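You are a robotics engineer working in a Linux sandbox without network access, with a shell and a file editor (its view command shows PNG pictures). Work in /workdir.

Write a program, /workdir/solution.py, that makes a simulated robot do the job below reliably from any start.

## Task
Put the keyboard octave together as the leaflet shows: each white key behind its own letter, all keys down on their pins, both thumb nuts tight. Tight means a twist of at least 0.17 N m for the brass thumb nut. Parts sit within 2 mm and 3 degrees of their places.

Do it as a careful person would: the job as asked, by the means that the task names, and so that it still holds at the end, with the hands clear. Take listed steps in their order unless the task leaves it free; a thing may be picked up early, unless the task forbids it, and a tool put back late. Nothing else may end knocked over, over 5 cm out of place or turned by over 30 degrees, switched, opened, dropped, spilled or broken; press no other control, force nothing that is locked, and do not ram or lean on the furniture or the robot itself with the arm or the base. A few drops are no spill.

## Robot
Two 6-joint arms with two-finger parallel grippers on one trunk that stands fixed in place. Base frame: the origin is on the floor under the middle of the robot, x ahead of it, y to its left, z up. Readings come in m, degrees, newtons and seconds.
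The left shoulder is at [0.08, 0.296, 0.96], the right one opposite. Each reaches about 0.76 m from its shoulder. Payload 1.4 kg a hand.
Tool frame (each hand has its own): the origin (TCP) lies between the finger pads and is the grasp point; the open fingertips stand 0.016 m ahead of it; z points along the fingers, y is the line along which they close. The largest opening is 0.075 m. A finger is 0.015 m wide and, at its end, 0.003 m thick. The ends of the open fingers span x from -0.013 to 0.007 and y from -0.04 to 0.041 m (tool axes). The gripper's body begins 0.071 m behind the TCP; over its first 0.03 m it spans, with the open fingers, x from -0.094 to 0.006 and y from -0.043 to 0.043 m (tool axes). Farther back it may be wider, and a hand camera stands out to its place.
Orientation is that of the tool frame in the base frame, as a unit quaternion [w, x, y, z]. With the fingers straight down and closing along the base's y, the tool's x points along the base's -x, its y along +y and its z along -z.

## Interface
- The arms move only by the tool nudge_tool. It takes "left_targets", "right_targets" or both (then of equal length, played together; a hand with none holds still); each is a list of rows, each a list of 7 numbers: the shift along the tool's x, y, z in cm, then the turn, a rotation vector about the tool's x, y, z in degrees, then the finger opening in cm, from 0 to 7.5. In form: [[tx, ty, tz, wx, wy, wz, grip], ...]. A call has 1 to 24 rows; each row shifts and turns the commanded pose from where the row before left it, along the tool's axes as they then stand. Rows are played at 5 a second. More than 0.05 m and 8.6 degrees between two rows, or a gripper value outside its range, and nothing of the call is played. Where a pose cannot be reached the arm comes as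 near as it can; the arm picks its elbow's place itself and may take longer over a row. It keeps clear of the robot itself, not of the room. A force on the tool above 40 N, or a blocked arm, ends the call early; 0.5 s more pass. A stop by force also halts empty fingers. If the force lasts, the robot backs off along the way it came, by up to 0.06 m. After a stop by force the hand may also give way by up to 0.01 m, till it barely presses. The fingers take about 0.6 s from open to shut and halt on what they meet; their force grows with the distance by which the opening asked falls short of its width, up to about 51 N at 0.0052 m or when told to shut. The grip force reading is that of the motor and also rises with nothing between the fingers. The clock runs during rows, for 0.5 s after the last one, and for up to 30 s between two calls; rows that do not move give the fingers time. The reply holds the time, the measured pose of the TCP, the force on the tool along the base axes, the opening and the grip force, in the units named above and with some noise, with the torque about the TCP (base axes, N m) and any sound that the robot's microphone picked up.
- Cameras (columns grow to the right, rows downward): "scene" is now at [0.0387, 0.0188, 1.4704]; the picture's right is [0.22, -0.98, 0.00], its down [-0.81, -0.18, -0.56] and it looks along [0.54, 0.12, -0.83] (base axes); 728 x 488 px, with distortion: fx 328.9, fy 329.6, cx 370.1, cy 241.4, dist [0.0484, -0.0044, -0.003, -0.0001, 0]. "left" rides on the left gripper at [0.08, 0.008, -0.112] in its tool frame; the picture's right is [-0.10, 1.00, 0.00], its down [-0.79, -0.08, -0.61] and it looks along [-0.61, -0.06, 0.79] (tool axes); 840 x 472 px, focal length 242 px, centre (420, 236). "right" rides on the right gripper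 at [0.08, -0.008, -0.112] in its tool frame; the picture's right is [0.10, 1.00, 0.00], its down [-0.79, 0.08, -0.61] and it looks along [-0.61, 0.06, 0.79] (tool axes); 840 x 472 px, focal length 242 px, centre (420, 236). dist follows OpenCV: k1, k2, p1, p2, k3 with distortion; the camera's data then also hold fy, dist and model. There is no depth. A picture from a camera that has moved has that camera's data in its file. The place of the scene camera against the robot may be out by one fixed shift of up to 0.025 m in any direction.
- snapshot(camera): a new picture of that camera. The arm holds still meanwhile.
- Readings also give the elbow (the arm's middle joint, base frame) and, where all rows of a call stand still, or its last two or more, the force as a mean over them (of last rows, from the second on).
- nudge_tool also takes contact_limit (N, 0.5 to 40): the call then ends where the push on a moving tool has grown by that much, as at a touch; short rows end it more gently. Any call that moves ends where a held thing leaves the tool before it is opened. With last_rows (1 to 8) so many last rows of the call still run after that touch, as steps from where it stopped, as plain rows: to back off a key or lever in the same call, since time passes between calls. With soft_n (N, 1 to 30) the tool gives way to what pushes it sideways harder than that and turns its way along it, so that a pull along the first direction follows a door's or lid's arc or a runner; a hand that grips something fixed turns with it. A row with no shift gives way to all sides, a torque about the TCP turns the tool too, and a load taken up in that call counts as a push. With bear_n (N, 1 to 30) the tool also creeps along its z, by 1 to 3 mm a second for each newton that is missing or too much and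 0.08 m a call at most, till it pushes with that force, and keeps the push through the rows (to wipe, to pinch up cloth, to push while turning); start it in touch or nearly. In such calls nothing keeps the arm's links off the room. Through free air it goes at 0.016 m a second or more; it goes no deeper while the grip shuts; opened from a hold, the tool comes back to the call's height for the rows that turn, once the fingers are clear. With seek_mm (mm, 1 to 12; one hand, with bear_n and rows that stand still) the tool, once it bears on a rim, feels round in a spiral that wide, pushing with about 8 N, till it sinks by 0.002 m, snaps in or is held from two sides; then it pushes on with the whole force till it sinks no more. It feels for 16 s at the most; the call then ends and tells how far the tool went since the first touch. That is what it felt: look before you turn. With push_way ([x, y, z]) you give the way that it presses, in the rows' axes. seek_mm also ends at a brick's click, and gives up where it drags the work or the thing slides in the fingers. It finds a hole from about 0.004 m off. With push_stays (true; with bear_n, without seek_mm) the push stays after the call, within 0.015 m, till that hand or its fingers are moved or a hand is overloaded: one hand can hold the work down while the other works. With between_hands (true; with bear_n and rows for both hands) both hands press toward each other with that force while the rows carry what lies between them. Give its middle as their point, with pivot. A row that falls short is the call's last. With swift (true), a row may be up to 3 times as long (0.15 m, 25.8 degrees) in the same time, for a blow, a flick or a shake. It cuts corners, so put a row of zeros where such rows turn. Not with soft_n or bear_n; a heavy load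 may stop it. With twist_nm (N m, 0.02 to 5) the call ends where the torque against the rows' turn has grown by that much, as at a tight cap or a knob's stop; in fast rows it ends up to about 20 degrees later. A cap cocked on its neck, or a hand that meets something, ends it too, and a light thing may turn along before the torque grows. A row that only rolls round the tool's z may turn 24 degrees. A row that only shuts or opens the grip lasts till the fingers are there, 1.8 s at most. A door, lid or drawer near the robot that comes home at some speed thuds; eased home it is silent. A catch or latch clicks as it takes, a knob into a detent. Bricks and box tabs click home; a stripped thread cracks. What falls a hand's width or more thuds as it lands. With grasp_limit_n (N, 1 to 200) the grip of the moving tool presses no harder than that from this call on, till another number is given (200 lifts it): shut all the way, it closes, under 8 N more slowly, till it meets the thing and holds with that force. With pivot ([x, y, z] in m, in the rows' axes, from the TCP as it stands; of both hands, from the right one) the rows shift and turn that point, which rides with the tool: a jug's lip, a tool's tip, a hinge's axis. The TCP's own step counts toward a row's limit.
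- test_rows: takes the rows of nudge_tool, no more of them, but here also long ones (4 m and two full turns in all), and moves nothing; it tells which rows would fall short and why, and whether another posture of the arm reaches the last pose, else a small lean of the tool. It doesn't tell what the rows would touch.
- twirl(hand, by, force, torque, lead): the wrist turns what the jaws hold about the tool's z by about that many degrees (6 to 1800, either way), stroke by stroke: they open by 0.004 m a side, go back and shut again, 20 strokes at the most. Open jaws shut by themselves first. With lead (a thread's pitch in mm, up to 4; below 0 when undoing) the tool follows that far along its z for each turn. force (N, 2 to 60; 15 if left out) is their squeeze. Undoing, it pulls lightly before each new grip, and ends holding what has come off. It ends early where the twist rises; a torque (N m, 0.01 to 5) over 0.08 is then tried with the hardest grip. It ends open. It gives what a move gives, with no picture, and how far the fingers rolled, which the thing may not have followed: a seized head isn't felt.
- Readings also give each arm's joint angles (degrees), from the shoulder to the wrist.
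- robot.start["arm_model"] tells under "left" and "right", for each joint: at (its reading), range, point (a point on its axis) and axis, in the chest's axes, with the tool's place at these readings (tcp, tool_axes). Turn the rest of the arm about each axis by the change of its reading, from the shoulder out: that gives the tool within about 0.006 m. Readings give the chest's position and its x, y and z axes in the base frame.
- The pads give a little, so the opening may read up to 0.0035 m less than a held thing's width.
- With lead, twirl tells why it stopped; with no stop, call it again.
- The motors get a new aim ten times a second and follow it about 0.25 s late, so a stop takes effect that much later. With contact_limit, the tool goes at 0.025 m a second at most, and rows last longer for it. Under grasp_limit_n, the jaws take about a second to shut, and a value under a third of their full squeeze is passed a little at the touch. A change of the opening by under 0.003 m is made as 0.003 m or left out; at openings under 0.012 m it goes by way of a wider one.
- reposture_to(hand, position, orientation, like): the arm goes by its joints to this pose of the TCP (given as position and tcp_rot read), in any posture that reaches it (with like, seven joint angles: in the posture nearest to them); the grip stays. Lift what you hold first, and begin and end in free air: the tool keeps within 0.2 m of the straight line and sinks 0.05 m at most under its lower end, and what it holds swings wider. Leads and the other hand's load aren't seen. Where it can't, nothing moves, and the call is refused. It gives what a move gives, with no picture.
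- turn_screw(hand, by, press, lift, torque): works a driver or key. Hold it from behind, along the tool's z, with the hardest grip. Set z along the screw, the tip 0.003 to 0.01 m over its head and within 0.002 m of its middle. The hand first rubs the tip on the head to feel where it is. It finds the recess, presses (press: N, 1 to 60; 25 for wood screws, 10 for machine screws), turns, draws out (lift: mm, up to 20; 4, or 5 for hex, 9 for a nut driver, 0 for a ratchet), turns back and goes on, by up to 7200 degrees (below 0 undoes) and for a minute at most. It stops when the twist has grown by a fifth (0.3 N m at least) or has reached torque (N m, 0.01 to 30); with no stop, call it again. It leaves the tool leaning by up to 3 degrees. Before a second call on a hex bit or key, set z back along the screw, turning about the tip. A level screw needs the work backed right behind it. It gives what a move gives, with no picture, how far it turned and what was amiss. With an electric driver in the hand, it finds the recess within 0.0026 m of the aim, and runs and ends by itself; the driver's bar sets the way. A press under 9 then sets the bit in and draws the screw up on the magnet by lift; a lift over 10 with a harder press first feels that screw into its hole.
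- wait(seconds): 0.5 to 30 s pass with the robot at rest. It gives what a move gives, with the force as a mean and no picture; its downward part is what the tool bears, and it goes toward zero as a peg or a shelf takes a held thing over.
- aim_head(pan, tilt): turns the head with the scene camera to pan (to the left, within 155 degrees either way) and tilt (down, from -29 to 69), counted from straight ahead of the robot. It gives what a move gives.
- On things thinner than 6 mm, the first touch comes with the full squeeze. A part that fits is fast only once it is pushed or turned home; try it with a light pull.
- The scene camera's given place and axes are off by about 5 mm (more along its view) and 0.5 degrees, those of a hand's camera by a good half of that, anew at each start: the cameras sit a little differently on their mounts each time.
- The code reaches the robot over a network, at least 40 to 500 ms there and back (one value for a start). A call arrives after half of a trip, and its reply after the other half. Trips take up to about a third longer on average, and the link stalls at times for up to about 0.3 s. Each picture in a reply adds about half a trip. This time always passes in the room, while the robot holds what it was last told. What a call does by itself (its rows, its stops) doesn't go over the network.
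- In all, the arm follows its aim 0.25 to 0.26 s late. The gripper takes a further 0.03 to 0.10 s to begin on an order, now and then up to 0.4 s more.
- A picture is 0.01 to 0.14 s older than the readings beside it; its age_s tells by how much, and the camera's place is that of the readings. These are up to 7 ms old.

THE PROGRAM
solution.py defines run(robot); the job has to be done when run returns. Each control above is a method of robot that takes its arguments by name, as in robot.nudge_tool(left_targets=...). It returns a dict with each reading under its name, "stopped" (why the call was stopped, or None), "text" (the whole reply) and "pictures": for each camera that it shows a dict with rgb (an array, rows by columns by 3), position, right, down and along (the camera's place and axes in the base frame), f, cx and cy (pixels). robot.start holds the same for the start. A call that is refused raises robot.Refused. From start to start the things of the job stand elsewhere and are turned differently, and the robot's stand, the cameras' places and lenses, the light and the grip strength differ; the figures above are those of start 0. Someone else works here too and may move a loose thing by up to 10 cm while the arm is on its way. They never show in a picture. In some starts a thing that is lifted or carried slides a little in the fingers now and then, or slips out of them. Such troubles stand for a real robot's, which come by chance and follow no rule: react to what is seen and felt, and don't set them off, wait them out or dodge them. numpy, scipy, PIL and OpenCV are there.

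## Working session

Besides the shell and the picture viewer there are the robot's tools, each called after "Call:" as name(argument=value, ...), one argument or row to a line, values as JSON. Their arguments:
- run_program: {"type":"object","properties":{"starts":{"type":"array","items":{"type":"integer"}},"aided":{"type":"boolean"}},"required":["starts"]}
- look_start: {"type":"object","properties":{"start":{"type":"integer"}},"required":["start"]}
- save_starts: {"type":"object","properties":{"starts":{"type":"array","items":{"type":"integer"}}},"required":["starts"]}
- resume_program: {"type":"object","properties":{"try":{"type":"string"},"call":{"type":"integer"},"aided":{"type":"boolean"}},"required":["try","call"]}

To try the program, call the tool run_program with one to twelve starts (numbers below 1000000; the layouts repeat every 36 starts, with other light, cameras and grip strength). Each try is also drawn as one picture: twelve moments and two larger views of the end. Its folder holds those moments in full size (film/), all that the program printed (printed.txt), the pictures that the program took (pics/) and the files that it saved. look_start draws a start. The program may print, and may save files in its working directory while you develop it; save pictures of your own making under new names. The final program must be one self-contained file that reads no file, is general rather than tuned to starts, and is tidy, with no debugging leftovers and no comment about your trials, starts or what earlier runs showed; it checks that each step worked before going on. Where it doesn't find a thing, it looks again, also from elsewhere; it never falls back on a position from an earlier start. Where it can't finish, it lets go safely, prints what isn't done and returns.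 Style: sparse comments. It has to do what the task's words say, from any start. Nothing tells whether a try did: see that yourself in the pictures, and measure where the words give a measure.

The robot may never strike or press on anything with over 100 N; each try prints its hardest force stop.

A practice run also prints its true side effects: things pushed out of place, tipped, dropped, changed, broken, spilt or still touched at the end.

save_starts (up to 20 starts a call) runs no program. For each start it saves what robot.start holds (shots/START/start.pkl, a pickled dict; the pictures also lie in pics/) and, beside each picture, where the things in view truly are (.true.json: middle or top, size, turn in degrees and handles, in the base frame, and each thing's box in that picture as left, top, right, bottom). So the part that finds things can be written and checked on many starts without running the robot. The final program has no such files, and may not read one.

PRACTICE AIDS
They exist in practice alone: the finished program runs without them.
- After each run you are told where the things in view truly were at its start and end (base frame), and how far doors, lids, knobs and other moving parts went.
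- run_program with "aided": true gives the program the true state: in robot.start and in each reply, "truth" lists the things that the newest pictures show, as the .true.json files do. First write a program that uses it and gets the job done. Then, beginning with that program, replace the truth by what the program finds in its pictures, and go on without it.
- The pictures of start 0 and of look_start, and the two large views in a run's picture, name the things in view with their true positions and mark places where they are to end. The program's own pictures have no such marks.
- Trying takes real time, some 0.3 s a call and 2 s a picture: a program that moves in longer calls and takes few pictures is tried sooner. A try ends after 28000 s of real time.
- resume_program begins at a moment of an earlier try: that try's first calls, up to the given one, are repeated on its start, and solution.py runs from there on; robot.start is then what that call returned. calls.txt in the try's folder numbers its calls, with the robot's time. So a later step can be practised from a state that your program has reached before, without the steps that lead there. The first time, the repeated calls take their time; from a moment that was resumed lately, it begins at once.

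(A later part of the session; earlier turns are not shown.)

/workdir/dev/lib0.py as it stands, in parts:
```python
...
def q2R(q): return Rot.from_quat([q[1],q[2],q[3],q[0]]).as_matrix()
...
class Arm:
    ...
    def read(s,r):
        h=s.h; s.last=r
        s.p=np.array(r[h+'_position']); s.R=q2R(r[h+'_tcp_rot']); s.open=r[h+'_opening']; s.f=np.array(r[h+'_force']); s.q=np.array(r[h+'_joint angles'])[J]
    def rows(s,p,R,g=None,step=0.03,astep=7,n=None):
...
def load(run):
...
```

View /tmp/a.png

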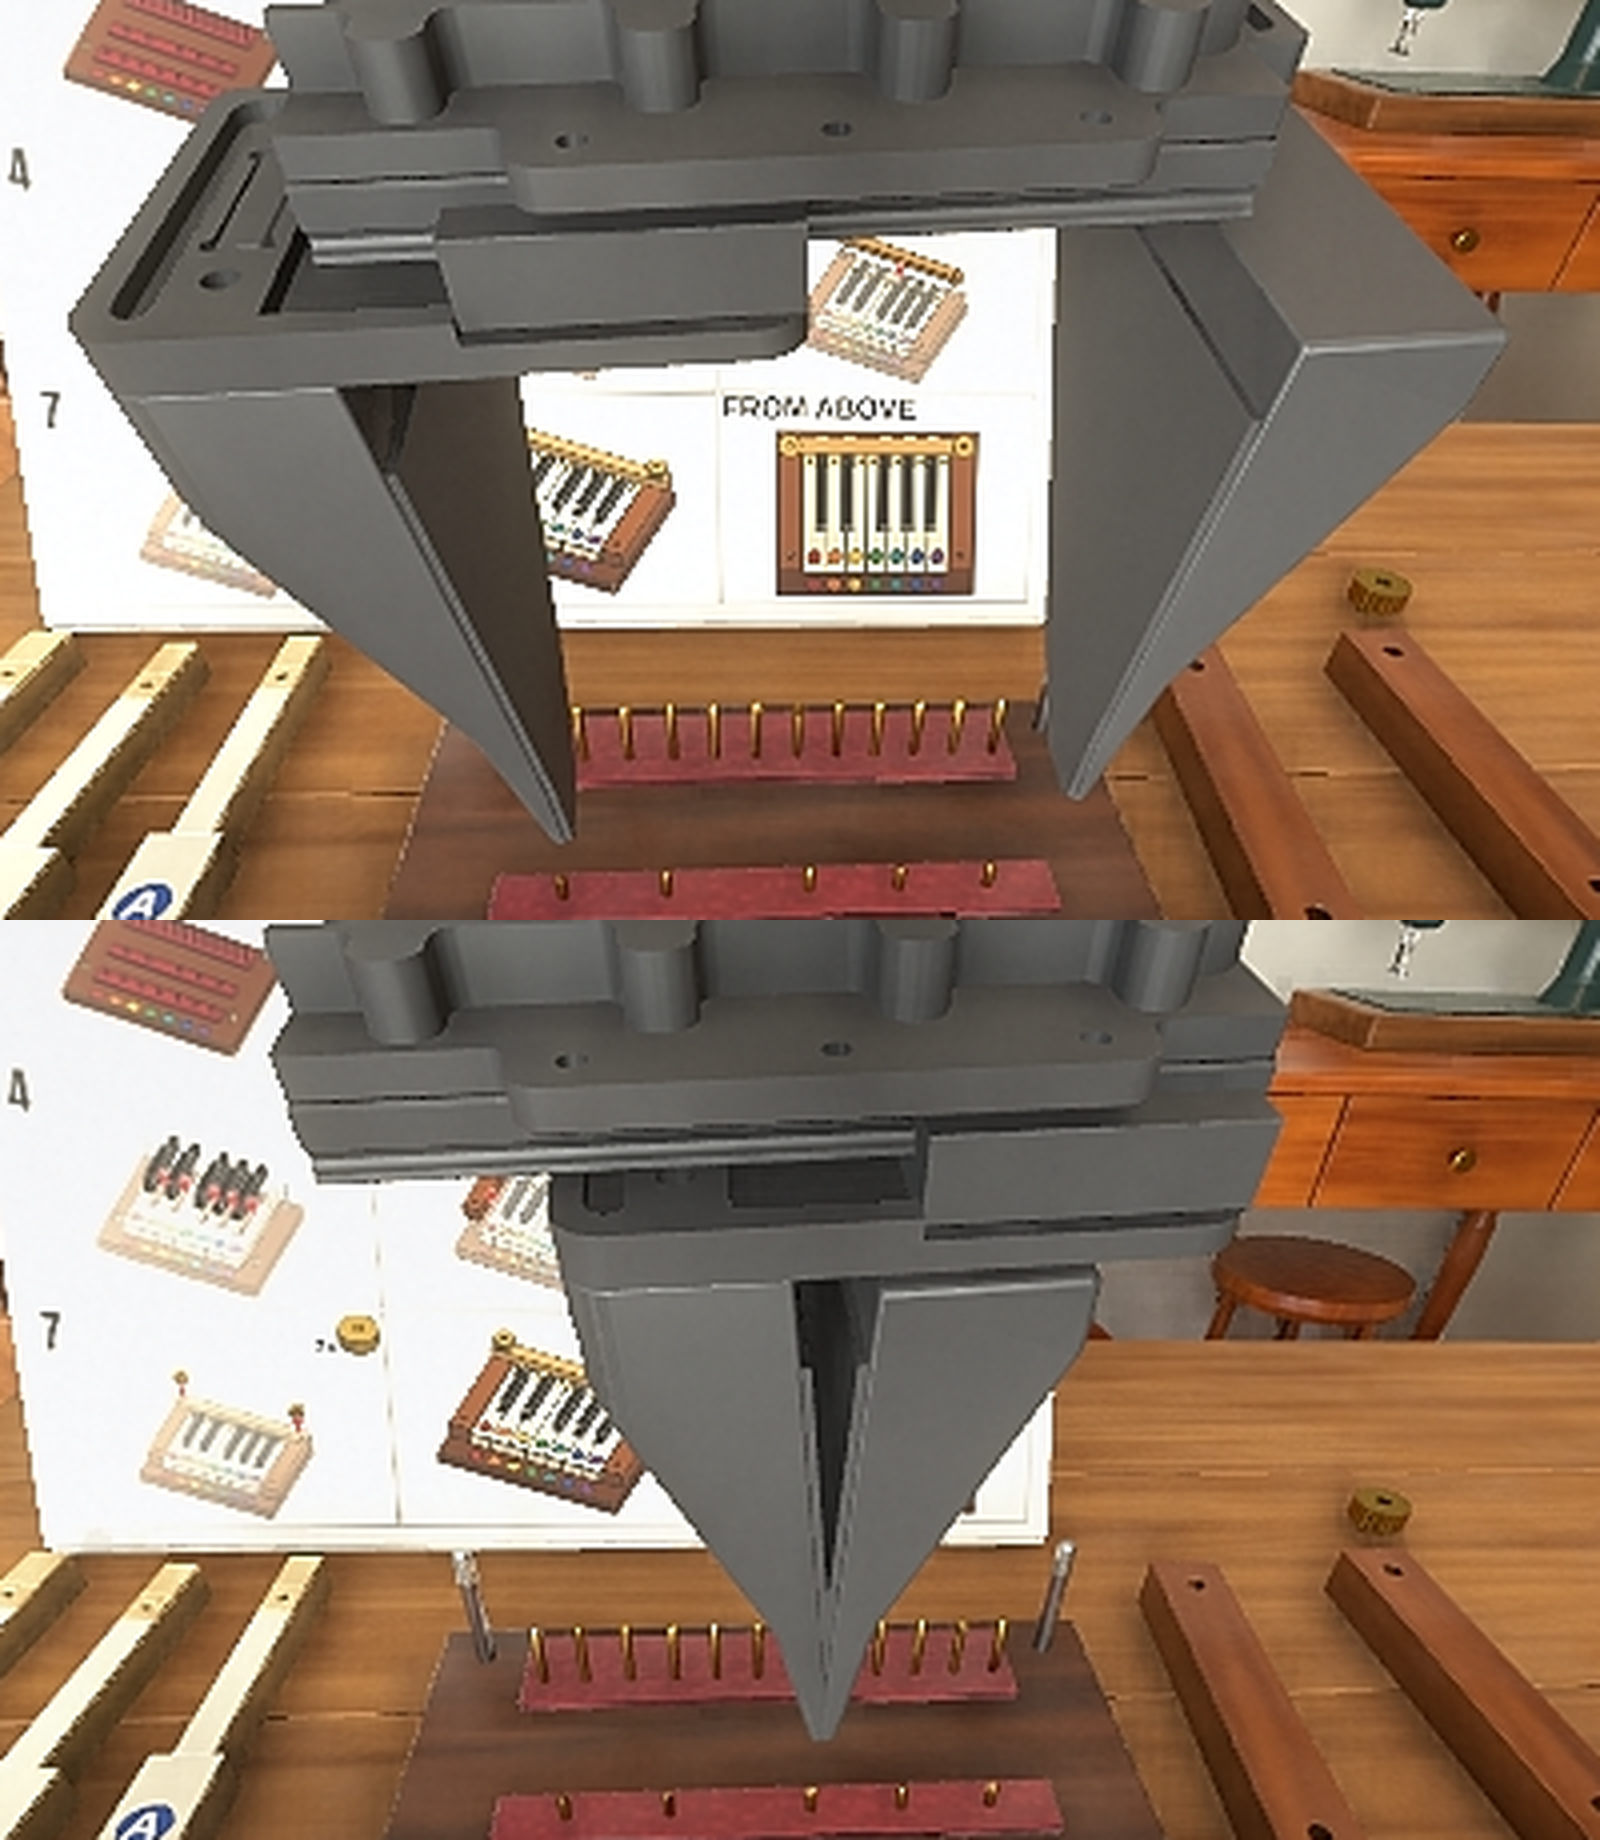

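```bash
mkdir -p /workdir/src; cd /workdir; cat > src/a_geo.py <<'EOF'
"""Assembles the keyboard octave. Lengths are in mm and poses are 4 x 4 matrices unless a name says otherwise."""
import cv2
import numpy as np
from scipy.spatial import ConvexHull, cKDTree
from scipy.spatial.transform import Rotation

TABLE = 740.0
EYE = np.eye(4)
UP = np.array([0.0, 0.0, 1.0])


class Trouble(Exception):
    """A step did not work."""


# ---------------------------------------------------------------- geometry

def rot(vector):
    return cv2.Rodrigues(np.asarray(vector, float))[0]


def rotvec(matrix):
    return Rotation.from_matrix(matrix).as_rotvec()


def pose(place=(0, 0, 0), axes=None):
    out = np.eye(4)
    out[:3, 3] = place
    if axes is not None:
        out[:3, :3] = axes
    return out


def shift(x=0.0, y=0.0, z=0.0):
    return pose((x, y, z))


def turn(x=0.0, y=0.0, z=0.0):
    return pose(axes=rot(np.radians([x, y, z])))


def inv(t):
    return pose(-t[:3, :3].T @ t[:3, 3], t[:3, :3].T)


def apply(t, points):
    return np.asarray(points, float) @ t[:3, :3].T + t[:3, 3]


def twist(t):
    return np.r_[t[:3, 3], rotvec(t[:3, :3])]


def untwist(v):
    return pose(v[:3], rot(v[3:]))


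def unit(v):
    return v / np.maximum(np.linalg.norm(v, axis=-1, keepdims=True), 1e-9)


def heading(t):
    return np.degrees(np.arctan2(t[1, 0], t[0, 0]))


def wrap(angle):
    return (angle + 180.0) % 360.0 - 180.0


def angle_of(t):
    return np.degrees(np.linalg.norm(rotvec(t[:3, :3])))


def spread(mm, degrees):
    return np.r_[np.ones(3) * mm, np.radians(np.ones(3) * degrees)]


class Shape:
    """Convex solids that hide things, and the edges that show in a picture."""

    def __init__(self, step=2.5):
        self.step = step
        self.solids, self.corners, self.rods = [], [], []
        self.points, self.tangents, self.lines = np.zeros((0, 3)), np.zeros((0, 3)), np.zeros(0, int)

    def add_edge(self, points, tangents):
        number = self.lines[-1] + 1 if len(self.lines) else 0
        self.points = np.vstack([self.points, points])
        self.tangents = np.vstack([self.tangents, np.broadcast_to(tangents, points.shape)])
        self.lines = np.r_[self.lines, np.full(len(points), number)]

    def line(self, a, b):
        a, b = np.array(a, float), np.array(b, float)
        count = max(1, int(np.linalg.norm(b - a) / self.step + 0.013))
        self.add_edge(a + np.outer((np.arange(count) + 1.0) / (count + 1), b - a), unit(b - a))

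    def loop(self, corners):
        for a, b in zip(corners, np.roll(corners, -1, axis=0)):
            self.line(a, b)

    def ring(self, x, y, z, radius, count=16):
        a = np.arange(count) * 2 * np.pi / count
        self.add_edge(np.c_[x + radius * np.cos(a), y + radius * np.sin(a), np.full(count, z)],
                      np.c_[-np.sin(a), np.cos(a), 0 * a])

    def solid(self, corners):
        corners = np.array(corners, float)
        planes = ConvexHull(corners).equations
        self.solids.append(planes[np.unique(planes.round(4), axis=0, return_index=True)[1]])
        self.corners.append(corners)

    def block(self, x0, x1, y0, y1, z0, z1):
        self.solid([(x, y, z) for x in (x0, x1) for y in (y0, y1) for z in (z0, z1)])

    def outline(self, corners, z0, z1, foot=True):
        self.loop([(x, y, z1) for x, y in corners])
        if foot:
            self.loop([(x, y, z0) for x, y in corners])
            for x, y in corners:
                self.line((x, y, z0), (x, y, z1))

    def box(self, x0, x1, y0, y1, z0, z1, foot=True):
        self.block(x0, x1, y0, y1, z0, z1)
        self.outline([(x0, y0), (x1, y0), (x1, y1), (x0, y1)], z0, z1, foot)

    def rod(self, x, y, z0, z1, radius, sides=0):
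        count = max(2, int((z1 - z0) / self.step + 0.013))
        self.rods += [(x, y, z0 + (z1 - z0) * (i + 0.5) / count, radius) for i in range(count)]
        if sides:
            a = np.arange(sides) * 2 * np.pi / sides
            self.solid([(x + radius * np.cos(b), y + radius * np.sin(b), z) for b in a for z in (z0, z1)])

    def edges(self, eye):
        """Edge points, their directions and line numbers as seen from eye."""
        if not self.rods:
            return self.points, self.tangents, self.lines
        rods = np.array(self.rods)
        way = eye[:2] - rods[:, :2]
        sine = rods[:, 3:] / np.linalg.norm(way, axis=1, keepdims=True)
        way = unit(way)
        across = way[:, ::-1] * [-1, 1] * np.sqrt(np.maximum(1 - sine ** 2, 0))
        sides = [np.c_[rods[:, :2] + rods[:, 3:] * (way * sine + s * across), rods[:, 2]] for s in (1, -1)]
        number = 1000 + 2 * np.cumsum(np.r_[0, np.abs(np.diff(rods[:, [0, 1, 3]], axis=0)).sum(1) > 1e-6])
        return (np.vstack([self.points] + sides), np.vstack([self.tangents, np.tile(UP, (2 * len(rods), 1))]),
                np.r_[self.lines, number, number + 1])

    def hides(self, eye, points, margin):
        hidden = np.zeros(len(points), bool)
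        rays = points - eye
        for planes in self.solids:
            height = planes[:, :3] @ eye + planes[:, 3] - margin
            rate = rays @ planes[:, :3].T
            cut = -height / np.where(np.abs(rate) < 1e-9, 1e-9, rate)
            enter = np.where(rate <= -1e-9, cut, 0.0).max(1)
            leave = np.where(rate > -1e-9, cut, 1.0).min(1)
            hidden |= np.maximum(enter, 0.0) < np.minimum(leave, 1.0)
        return hidden
EOF
cat > src/c_vis.py <<'EOF'


# ---------------------------------------------------------------- fitting shapes to pictures

class Node:
    """A pose, in the world or on a parent. Where it has a spread, a fit may move it about its prior."""

    def __init__(self, local, shape=None, parent=None, sigma=None, margin=0.0, weight=1.0):
        self.local, self.shape, self.parent, self.sigma = local.copy(), shape, parent, sigma
        self.prior, self.margin, self.weight = local.copy(), margin, weight
        self.cov, self.seen, self.score = None, 0, 0.0

    @property
    def world(self):
        return self.local if self.parent is None else self.parent.world @ self.local

    def chain(self):
        return [self] + ([] if self.parent is None else self.parent.chain())


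class View:
    """A picture with the node of its camera."""

    def __init__(self, picture, camera):
        self.camera, self.rgb = camera, np.asarray(picture["rgb"])
        self.focal = np.array([picture["f"], picture.get("fy", picture["f"])], float)
        self.centre = np.array([picture["cx"], picture["cy"]], float) - 0.5
        self.dist = np.array(picture.get("dist", [0] * 5), float)
        self.size = np.array(self.rgb.shape[1::-1])
        self.image = cv2.GaussianBlur(self.rgb.astype(np.float32), (0, 0), 0.6)

    def project(self, points):
        """Pixels of points that are given in the camera's axes."""
        xy = points[..., :2] / np.maximum(points[..., 2:], 1.0)
        if self.dist.any():
            k1, k2, p1, p2, k3 = self.dist
            x, y = np.clip(xy[..., 0], -2, 2), np.clip(xy[..., 1], -2, 2)
            r = x * x + y * y
            gain = 1 + r * (k1 + r * (k2 + r * k3))
            xy = np.stack([x * gain + 2 * p1 * x * y + p2 * (r + 2 * x * x),
                           y * gain + p1 * (r + 2 * y * y) + 2 * p2 * x * y], -1)
        return xy * self.focal + self.centre

    def pixels(self, points):
        return self.project(apply(inv(self.camera.world), points))

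    def inside(self, uv, border=4):
        return ((uv >= border) & (uv <= self.size - 1 - border)).all(-1)

    def colours(self, uv):
        flat = uv.reshape(-1, uv.shape[-2], 2).astype(np.float32) if uv.ndim > 2 else uv[None].astype(np.float32)
        out = [cv2.remap(self.image, flat[i:i + 30000], None, cv2.INTER_CUBIC, borderMode=cv2.BORDER_REPLICATE)
               for i in range(0, len(flat), 30000)]
        return np.concatenate(out).reshape(uv.shape[:-1] + (3,))

    def clear(self, points, bodies, own=None):
        """Which of these world points no body hides."""
        eye, free = self.camera.world[:3, 3], np.ones(len(points), bool)
        for body in bodies:
            back = inv(body.world)
            margin = body.margin if body.margin and body is not own else -0.08
            free[free] = ~body.shape.hides(apply(back, eye), apply(back, points[free]), margin)
        return free


class Edges:
    """The edge points of some bodies that a view shows."""

    def __init__(self, view, bodies, screens=()):
        self.view, self.bodies = view, bodies
        eye, parts = view.camera.world[:3, 3], []
        for index, body in enumerate(bodies):
            points, tangents, lines = body.shape.edges(apply(inv(body.world), eye))
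            world = apply(body.world, points)
            local = apply(inv(view.camera.world), world)
            keep = (local[:, 2] > 20) & view.inside(view.project(local)) & (world[:, 2] > TABLE - 15)
            keep[keep] = view.clear(world[keep], list(bodies) + list(screens), body)
            parts.append((points[keep], tangents[keep], lines[keep] + 10000 * index, np.nonzero(keep)[0]))
        self.points, self.tangents, self.lines, self.index = (np.concatenate(p) for p in zip(*parts))
        self.owner = self.lines // 10000
        self.place()
        self.room = np.full(len(self.uv), 99.0)
        if len(self.uv) > 1:
            i, j = cKDTree(self.uv).query_pairs(9.0, output_type="ndarray").T
            gap = self.uv[j] - self.uv[i]
            across = np.abs((gap * self.normal[i]).sum(1))
            rival = (self.lines[i] != self.lines[j]) & (np.abs((self.normal[i] * self.normal[j]).sum(1)) > 0.85)
            rival &= (across > 0.4) & ((gap ** 2).sum(1) - across ** 2 < 16)
            for side in (i, j):
                np.minimum.at(self.room, side[rival], across[rival])

    def place(self):
        self.world, tangents = np.empty_like(self.points), np.empty_like(self.points)
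        for index, body in enumerate(self.bodies):
            mine = self.owner == index
            self.world[mine] = apply(body.world, self.points[mine])
            tangents[mine] = self.tangents[mine] @ body.world[:3, :3].T
        self.uv = self.view.pixels(self.world)
        along = self.view.pixels(self.world + tangents) - self.uv
        self.density = np.clip(np.linalg.norm(along, axis=1) * 0.8, 0.1, 1.0)
        self.normal = unit(along)[:, ::-1] * [-1, 1]

    def profiles(self, reach):
        """Colour change across each edge, at half-pixel steps and pooled with its neighbours on the line."""
        steps = np.arange(-reach - 1.0, reach + 1.01, 0.5)
        across = self.uv[:, None] + steps[:, None] * self.normal[:, None]
        along = self.normal[:, None, ::-1] * [1, -1]
        colour = sum(self.view.colours(across + s * along) for s in (-1.0, 0.0, 1.0)) / 3
        slope = (colour[:, 2:] - colour[:, :-2]) * (160 / (colour[:, 1:-1].mean(2, keepdims=True) + 60)) ** 0.5
        linked = ((np.diff(self.lines) == 0) & (np.diff(self.index) == 1))[:, None, None]
        pooled, count = slope.copy(), np.ones((len(slope), 1, 1))
        pooled[1:] += 0.6 * linked * slope[:-1]
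        pooled[:-1] += 0.6 * linked * slope[1:]
        count[1:] += 0.6 * linked
        count[:-1] += 0.6 * linked
        self.light = (pooled / count).mean(2)
        return steps[1:-1], np.linalg.norm(pooled / count, axis=2)

    def search(self, reach):
        """Finds the picture's edge near each point."""
        if not len(self.uv):
            self.target, self.trust, self.polarity, self.strength = self.uv, np.zeros(0), np.zeros(0), np.zeros(0)
            return
        steps, slope = self.profiles(reach)
        peak = (slope[:, 1:-1] >= slope[:, :-2]) & (slope[:, 1:-1] > slope[:, 2:])
        width = np.minimum(0.7 * reach, np.maximum(0.45 * self.room, 0.35 * reach))[:, None]
        merit = peak * np.sqrt(slope[:, 1:-1]) * np.exp(-0.5 * (steps[1:-1] / width) ** 2)
        best, rows = merit.argmax(1) + 1, np.arange(len(slope))
        before, top, after = (slope[rows, best + k] for k in (-1, 0, 1))
        offset = steps[best] + 0.25 * np.clip((before - after) / np.minimum(before - 2 * top + after, -1e-6), -1, 1)
        self.strength = top * (merit.max(1) > 0)
        self.polarity = np.clip(self.light[rows, best] / 25, -1, 1)
        self.target = self.uv + offset[:, None] * self.normal
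        self.trust = self.strength ** 2 / (self.strength ** 2 + 64) * self.density
        self.trust *= np.clip((self.room - 1.5) / 2.5, 0.05, 1) * np.array([b.weight for b in self.bodies])[self.owner]

    def misses(self):
        return ((self.target - self.uv) * self.normal).sum(1)

    def jacobian(self, free):
        gradient = np.stack([((self.view.pixels(self.world + 0.1 * e) - self.uv) * self.normal).sum(1) * 10
                             for e in np.eye(3)], 1)
        out = np.zeros((len(self.uv), 6 * len(free)))
        for k, node in enumerate(free):
            sign = np.array([node in b.chain() for b in self.bodies], float)[self.owner]
            sign -= node in self.view.camera.chain()
            if sign.any():
                t = node.world
                g = gradient @ t[:3, :3]
                out[:, 6 * k:6 * k + 6] = sign[:, None] * np.c_[g, np.cross(apply(inv(t), self.world), g)]
        return out


def fit(scenes, reaches=(5, 3, 2, 1.5)):
    """Moves the free nodes till the edges match. Scenes are (view, bodies, screens)."""
    free = []
    for view, bodies, _ in scenes:
        for node in view.camera.chain() + [n for b in bodies for n in b.chain()]:
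            if node.sigma is not None and node not in free:
                free.append(node)
    stiffness = np.concatenate([n.sigma for n in free]) ** -2.0
    for reach in reaches:
        sets = [Edges(*scene) for scene in scenes]
        for edges in sets:
            edges.search(reach)
        for width in (0.8 * reach, 0.5 * reach, 0.3 * reach):
            normal = np.diag(stiffness)
            pull = -stiffness * np.concatenate([twist(inv(n.prior) @ n.local) for n in free])
            for edges in sets:
                miss, jac = edges.misses(), edges.jacobian(free)
                weight = edges.trust / (1 + (miss / width) ** 2) ** 2
                normal = normal + jac.T @ (jac * weight[:, None])
                pull = pull + jac.T @ (weight * miss)
            for node, step in zip(free, np.linalg.solve(normal, pull).reshape(-1, 6)):
                node.local = node.local @ untwist(step)
            for edges in sets:
                edges.place()
    cov = np.linalg.inv(normal)
    for k, node in enumerate(free):
        node.cov = cov[6 * k:6 * k + 6, 6 * k:6 * k + 6]
    for body in {b for edges in sets for b in edges.bodies}:
        body.seen = body.score = 0.0
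    for edges in sets:
        count = edges.density * np.clip((edges.room - 1.5) / 2.5, 0.05, 1)
        match = count * (np.abs(edges.misses()) < 0.9) * np.clip((edges.strength - 2) / 5, 0, 1)
        for index, body in enumerate(edges.bodies):
            body.seen += count[edges.owner == index].sum()
            body.score += match[edges.owner == index].sum()
    for body in {b for edges in sets for b in edges.bodies}:
        body.score /= max(body.seen, 1.0)
    return sets


def slope_maps(view, blur):
    """Edge strength of the picture for eight directions."""
    image = cv2.GaussianBlur(np.sqrt(view.image + 8), (0, 0), 0.6)
    gx, gy = cv2.Sobel(image, -1, 1, 0) / 8, cv2.Sobel(image, -1, 0, 1) / 8
    xx, xy, yy = (gx * gx).sum(2), (gx * gy).sum(2), (gy * gy).sum(2)
    maps = []
    for a in np.arange(8) * np.pi / 8:
        power = np.cos(a) ** 2 * xx + 2 * np.cos(a) * np.sin(a) * xy + np.sin(a) ** 2 * yy
        share = power / (xx + yy + 1e-6)
        maps.append(cv2.GaussianBlur((power / (power + 0.12) * share ** 2).astype(np.float32), (0, 0), blur))
    return np.stack(maps)


def best_shift(maps, edges, reach):
    """The shift of the picture, in pixels, that lays the edge points best on its edges."""
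    way = np.round(np.arctan2(edges.normal[:, 1], edges.normal[:, 0]) / (np.pi / 8)).astype(int) % 8
    padded = np.pad(maps, ((0, 0), (reach, reach), (reach, reach)))
    total = np.zeros((2 * reach + 1,) * 2)
    for k, (u, v), weight in zip(way, np.round(edges.uv).astype(int), edges.density):
        total += weight * padded[k, v:v + 2 * reach + 1, u:u + 2 * reach + 1]
    row, column = np.unravel_index(total.argmax(), total.shape)
    return np.array([column - reach, row - reach], float), total.max() / max(edges.density.sum(), 1.0)
EOF
cat > dev/dv.py <<'EOF'
import sys,glob,os,pickle,json,time
sys.path.insert(0,'/workdir/dev')
for _f in sorted(glob.glob('/workdir/src/*.py')): exec(compile(open(_f).read(),_f,'exec'))
from lib0 import load,q2R
np.set_printoptions(suppress=True,linewidth=220,precision=2)
def pic(p):
    d=dict(p); d['rgb']=cv2.imread(p['file'])[:,:,::-1].copy(); return d
def campose(p): return pose(np.array(p['position'])*1000,Rotation.from_matrix(np.array([p['right'],p['down'],p['along']]).T).as_matrix())
def toolpose(r,h): return pose(np.array(r[h+'_position'])*1000,q2R(r[h+'_tcp_rot']))
def tw(t):
    v=twist(t); v[3:]=np.degrees(v[3:]); return v
def draw(edges,sc=3,box=None,flip=True,pad=15):
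    v=edges.view; uv=edges.uv
    if box is None:
        lo=np.maximum(uv.min(0)-pad,0).astype(int); hi=np.minimum(uv.max(0)+pad,v.size).astype(int)
    else: lo,hi=np.array(box[:2]),np.array(box[2:])
    im=cv2.resize(v.rgb[lo[1]:hi[1],lo[0]:hi[0],::-1],None,fx=sc,fy=sc,interpolation=cv2.INTER_CUBIC).copy()
    m=edges.misses() if hasattr(edges,'target') else np.zeros(len(uv)); tr=getattr(edges,'trust',np.ones(len(uv)))
    for p,n,e,t in zip(uv,edges.normal,m,tr):
        q=(p+0.5-lo)*sc-0.5; a=n[::-1]*[1,-1]*sc*0.5
        col=(255,120,0) if t<0.08 else (0,255,0) if abs(e)<0.5 else (0,255,255) if abs(e)<1 else (0,0,255)
        cv2.line(im,tuple(np.round((q-a)*16).astype(int)),tuple(np.round((q+a)*16).astype(int)),col,1,cv2.LINE_AA,4)
    return im[::-1,::-1].copy() if flip else im
def sheet(ims,out='/tmp/a.png',W=1700):
    x=y=h=0;pos=[];w=0
    for im in ims:
        if x+im.shape[1]>W and x: x=0;y+=h;h=0
        pos.append((x,y));x+=im.shape[1];h=max(h,im.shape[0]);w=max(w,x)
    o=np.zeros((y+h,w,3),np.uint8)
    for im,(x,y) in zip(ims,pos): o[y:y+im.shape[0],x:x+im.shape[1]]=im
    cv2.imwrite(out,o)
def snaps(run):
    last=None
    for name,kw,r,tag in load(run):
        if 'left_position' in r: last=r
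        if name=='snapshot': yield kw['camera'],r['pictures'][kw['camera']],last,tag
EOF
cat > /tmp/t.py <<'EOF'
exec(open('/workdir/dev/dv.py').read())
# finger corners from two openings
cam=None
for h,p,r,tag in snaps(5):
    if tag=='grip': cam=inv(toolpose(r,h))@campose(p)
def ray(X,Y):
    u=840-(220+X/4); v=472-(60+Y/4); return cam[:3,:3]@np.array([(u-420)/242.1,(v-236)/242.1,1])
for n,a,b,s in [('L tip',(562,843),(816,820),1),('L pad top',(390,472),(803,448),1),('L inner top',(337,388),(793,362),1),('L outer',(135,400),(590,374),1),('L kink1',(205,524),(613,498),1),('L kink2',(490,752),(765,725),1),('L corner',(70,318),(551,297),1),
   ('R tip',(1074,799),(826,820),-1),('R pad top',(1258,418),(866,444),-1),('R inner top',(1304,348),(885,378),-1),('R outer',(1502,335),(1098,358),-1),('R kink1',(1463,410),(1083,434),-1),('R kink2',(1168,686),(888,718),-1)]:
    ra,rb=ray(*a),ray(*b); t=np.linalg.lstsq(np.c_[ra,-rb],np.array([0,37.55*s,0]),rcond=None)
    print(n,cam[:3,3]+rb*t[0][1],np.sqrt(t[1]))
EOF
python3 /tmp/t.py
```

```text
L tip [ 4.57 -1.2  14.57] [0.14]
L pad top [  5.37   0.96 -53.77] [0.19]
L inner top [  6.34   1.92 -63.41] [0.03]
L outer [  4.37  19.19 -62.11] [0.03]
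L kink1 [  5.6   19.12 -49.56] [0.08]
L kink2 [-1.    5.5  -2.67] [0.65]
L corner [  2.68  21.34 -68.26] [0.33]
R tip [ 5.29 -2.59 13.6 ] [0.08]
R pad top [  5.88  -4.86 -54.16] [0.1]
R inner top [  6.4   -6.05 -61.38] [0.43]
R outer [  5.27 -25.25 -61.36] [0.07]
R kink1 [  5.88 -25.51 -53.73] [0.02]
R kink2 [  4.77 -10.27  -9.81] [1.24]
```

```bash
cd /workdir; cat > dev/cal_frame.py <<'EOF'
exec(open('/workdir/dev/dv.py').read())
P=dict(a=90.5,h=16.5,xd=-79,pw=23.7,rd=8.0,ft=4,fw=82.5,f0=-57.2,f1=-36.3,m0=-7.3,m1=10.4,r0=48.6,r1=80.8,xp=-46.4,xm=2.2,xr=59.9,rp=1.5,xw=-45.5,yw=98.7,rw=3.5,xs=75.7,ys=98.5,rs=3.0,ft2=4,ft3=4)
for i in range(12): P['y%d'%i]=(5.5-i)*13.85
for i in (1,3,6,8,10): P['ym%d'%i]=(5.5-i)*13.85
P['pw2']=23.7
def frame(p):
    s=Shape(); h=p['h']; z=h+p['ft']
    s.box(-p['a'],p['a'],-114,114,0,h)
    for n,t in zip('fmr',('ft','ft2','ft3')): s.box(p[n+'0'],p[n+'1'],-p['fw'],p['fw'],h,h+p[t])
    for i in range(7): s.ring(p['xd'],(3-i)*p['pw'],h,p['rd'],20); s.rod(p['xp'],(3-i)*p['pw2'],z+1,z+7,p['rp'])
    for i in range(12): s.rod(p['xr'],p['y%d'%i],z+1,z+20,p['rp'])
    for i in (1,3,6,8,10): s.rod(p['xm'],p['ym%d'%i],z+1,z+7,p['rp'])
    for k in (1,-1): s.rod(p['xw'],k*p['yw'],h+1,h+12,p['rw'],8); s.rod(p['xs'],k*p['ys'],h+1,h+42,p['rs'],8)
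    return s
def hand(op):
    s=Shape()
    for k in(1,-1):
        s.solid([(x,k*(op/2+y),z) for x,y,z in [(7,0,16),(7,2,16),(-9,0,12),(-9,2,12),(7,7,-8),(7,2,-65),(7,24,-52),(7,24,-75),(-70,2,-60),(-70,24,-60)]])
    s.block(-94,10,-60,60,-200,-62)
    return s
if __name__=='__main__':
    F=Node(shift(405,125,740),frame(P)); out=[]
    corr=untwist(np.r_[-55,5,-5,0,0,0]); drot=pose(axes=rot(np.radians([-4,-2.5,1.6])))
    scenes=[]
    for h,p,r,tag in snaps(5):
        c=campose(p); tl=toolpose(r,h)
        c2=corr@c; c2[:3,:3]=drot[:3,:3]@c2[:3,:3]
        cam=Node(c2,sigma=spread(10,5)); v=View(pic(p),cam); g=Node(inv(c)@tl,hand(r[h+'_opening']*1000),cam,margin=4)
        d,sc=best_shift(slope_maps(v,2),Edges(v,[F],[g]),30)
        cam.local=cam.local@pose(axes=rot([d[1]/242,-d[0]/242,0]))
        S=(v,[F],[g]); e=fit([S],(10,8,5,3,2,1.5))
        if F.score>0.5: scenes.append(S); out.append((tag,p,r,cam))
        print('%s %.2f'%(tag,F.score),end=' ')
    keys=list(P)
    for it in range(5):
        F.shape=frame(P); N=np.eye(len(keys)+1)*1e-2; b=np.zeros(len(keys)+1); var=[frame({**P,k:P[k]+0.01}) for k in keys]; ss=[]
        for S in scenes[::1]:
            e=fit([S],(2,1.5))[0]; m=e.misses(); w=e.trust/(1+(m/0.5)**2)**2; Jc=e.jacobian([S[0].camera]); eye=apply(inv(F.world),S[0].camera.world[:3,3])
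            Jp=np.stack([((e.view.pixels(apply(F.world,s.edges(eye)[0][e.index]))-e.uv)*e.normal).sum(1)/0.01 for s in var]+[e.polarity],1)
            A=Jc.T@(Jc*w[:,None]); B=Jc.T@(Jp*w[:,None]); Ai=np.linalg.inv(A)
            N+=Jp.T@(Jp*w[:,None])-B.T@Ai@B; b+=Jp.T@(w*m)-B.T@Ai@(Jc.T@(w*m)); ss.append(F.score)
        d=np.linalg.solve(N,b)
        for k,x in zip(keys,d): P[k]+=1.3*x
        print('\n',np.mean(ss),'bias',d[-1],{k:round(float(v),2) for k,v in P.items()})
    pickle.dump([(t,p,r,c.local) for t,p,r,c in out],open('/tmp/poses5.pkl','wb'))
    sheet([draw(fit([scenes[i]],(1.5,))[0],3) for i in(3,60,66,75)])
EOF
time python3 dev/cal_frame.py
```

```text
j0 0.89 j0 0.89 j0 0.89 j0 0.91 j0 0.86 j0 0.89 j0 0.90 j0 0.92 j0 0.89 j0 0.90 j1 0.87 j1 0.89 j1 0.89 j1 0.85 j1 0.87 j1 0.89 j1 0.88 j1 0.89 j1 0.89 j1 0.88 j2 0.89 j2 0.89 j2 0.89 j2 0.88 j2 0.89 j2 0.89 j2 0.87 j2 0.91 j2 0.90 j2 0.89 j3 0.89 j3 0.90 j3 0.91 j3 0.90 j3 0.91 j3 0.89 j3 0.89 j3 0.88 j3 0.89 j3 0.90 j4 0.91 j4 0.90 j4 0.90 j4 0.91 j4 0.88 j4 0.91 j4 0.88 j4 0.89 j4 0.87 j4 0.88 j5 0.89 j5 0.91 j5 0.89 j5 0.89 j5 0.92 j5 0.88 j5 0.87 j5 0.89 j5 0.88 j5 0.90 views 0.87 views 0.88 views 0.90 views 0.92 views 0.93 views 0.93 views 0.91 views 0.93 views 0.95 views 0.87 views 0.95 views 0.92 views 0.96 views 0.85 views 0.89 views 0.87 views 0.90 views 0.96 views 0.93 views 0.91 views 0.93 views 0.96 views 0.91 views 0.94 views 0.95 views 0.96 views 0.86 views 0.91 views 0.86 views 0.95 views 0.90 views 0.91 views 0.94 views 0.90 views 0.92 views 0.87 views 0.96 grip 0.96 grip 0.96 grip 0.96 grip 0.97 grip 0.96 grip 0.97 grip 0.96 
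 0.9076465920096601 bias -0.12341830995544126 {'a': 90.48, 'h': 16.95, 'xd': -78.75, 'pw': 23.74, 'rd': 7.85, 'ft': 4.26, 'fw': 82.66, 'f0': -57.16, 'f1': -36.0, 'm0': -6.96, 'm1': 10.68, 'r0': 49.48, 'r1': 81.53, 'xp': -46.32, 'xm': 2.46, 'xr': 60.26, 'rp': 1.53, 'xw': -45.42, 'yw': 98.67, 'rw': 3.22, 'xs': 75.9, 'ys': 98.43, 'rs': 3.01, 'ft2': 3.81, 'ft3': 3.48, 'y0': 76.16, 'y1': 62.24, 'y2': 48.46, 'y3': 34.47, 'y4': 20.6, 'y5': 6.72, 'y6': -7.17, 'y7': -20.96, 'y8': -34.73, 'y9': -48.57, 'y10': -62.56, 'y11': -76.32, 'ym1': 62.28, 'ym3': 34.44, 'ym6': -6.95, 'ym8': -34.73, 'ym10': -62.48, 'pw2': 23.7}

 0.9349394350626464 bias -0.11972379737006501 {'a': 90.55, 'h': 17.33, 'xd': -78.71, 'pw': 23.74, 'rd': 7.84, 'ft': 4.29, 'fw': 82.76, 'f0': -57.23, 'f1': -35.9, 'm0': -6.9, 'm1': 10.71, 'r0': 49.68, 'r1': 81.63, 'xp': -46.43, 'xm': 2.5, 'xr': 60.39, 'rp': 1.56, 'xw': -45.56, 'yw': 98.38, 'rw': 3.03, 'xs': 75.78, 'ys': 98.34, 'rs': 3.02, 'ft2': 3.83, 'ft3': 3.5, 'y0': 76.12, 'y1': 62.18, 'y2': 48.41, 'y3': 34.32, 'y4': 20.43, 'y5': 6.49, 'y6': -7.41, 'y7': -21.13, 'y8': -34.84, 'y9': -48.65, 'y10': -62.79, 'y11': -76.45, 'ym1': 62.18, 'ym3': 34.2, 'ym6': -6.92, 'ym8': -34.82, 'ym10': -62.57, 'pw2': 23.69}

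 0.9398373592055773 bias -0.0896628188836716 {'a': 90.65, 'h': 17.42, 'xd': -78.7, 'pw': 23.75, 'rd': 7.88, 'ft': 4.22, 'fw': 82.9, 'f0': -57.29, 'f1': -35.79, 'm0': -6.87, 'm1': 10.79, 'r0': 49.76, 'r1': 81.75, 'xp': -46.53, 'xm': 2.5, 'xr': 60.54, 'rp': 1.58, 'xw': -45.57, 'yw': 98.39, 'rw': 3.02, 'xs': 75.65, 'ys': 98.29, 'rs': 3.02, 'ft2': 3.88, 'ft3': 3.57, 'y0': 76.08, 'y1': 62.17, 'y2': 48.4, 'y3': 34.1, 'y4': 20.22, 'y5': 6.22, 'y6': -7.69, 'y7': -21.35, 'y8': -34.99, 'y9': -48.71, 'y10': -63.0, 'y11': -76.59, 'ym1': 62.12, 'ym3': 33.98, 'ym6': -6.88, 'ym8': -34.89, 'ym10': -62.65, 'pw2': 23.7}

 0.9496080954692224 bias -0.06871329540921448 {'a': 90.7, 'h': 17.46, 'xd': -78.72, 'pw': 23.75, 'rd': 7.89, 'ft': 4.1, 'fw': 83.02, 'f0': -57.32, 'f1': -35.7, 'm0': -6.85, 'm1': 10.85, 'r0': 49.81, 'r1': 81.82, 'xp': -46.57, 'xm': 2.47, 'xr': 60.59, 'rp': 1.58, 'xw': -45.57, 'yw': 98.45, 'rw': 3.04, 'xs': 75.56, 'ys': 98.27, 'rs': 3.03, 'ft2': 3.89, 'ft3': 3.62, 'y0': 76.08, 'y1': 62.21, 'y2': 48.44, 'y3': 33.95, 'y4': 20.09, 'y5': 6.06, 'y6': -7.85, 'y7': -21.46, 'y8': -35.06, 'y9': -48.7, 'y10': -63.11, 'y11': -76.64, 'ym1': 62.13, 'ym3': 33.85, 'ym6': -6.73, 'ym8': -34.91, 'ym10': -62.7, 'pw2': 23.71}

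 0.9514019344681812 bias -0.05688374046015579 {'a': 90.72, 'h': 17.43, 'xd': -78.74, 'pw': 23.76, 'rd': 7.9, 'ft': 3.97, 'fw': 83.11, 'f0': -57.33, 'f1': -35.63, 'm0': -6.85, 'm1': 10.9, 'r0': 49.83, 'r1': 81.87, 'xp': -46.6, 'xm': 2.43, 'xr': 60.58, 'rp': 1.57, 'xw': -45.57, 'yw': 98.46, 'rw': 3.05, 'xs': 75.55, 'ys': 98.29, 'rs': 3.03, 'ft2': 3.87, 'ft3': 3.64, 'y0': 76.1, 'y1': 62.25, 'y2': 48.49, 'y3': 33.84, 'y4': 20.0, 'y5': 5.94, 'y6': -7.96, 'y7': -21.54, 'y8': -35.1, 'y9': -48.68, 'y10': -63.17, 'y11': -76.63, 'ym1': 62.14, 'ym3': 33.8, 'ym6': -6.69, 'ym8': -34.93, 'ym10': -62.73, 'pw2': 23.71}
real	0m26.824s
user	0m38.700s
sys	0m1.222s
```

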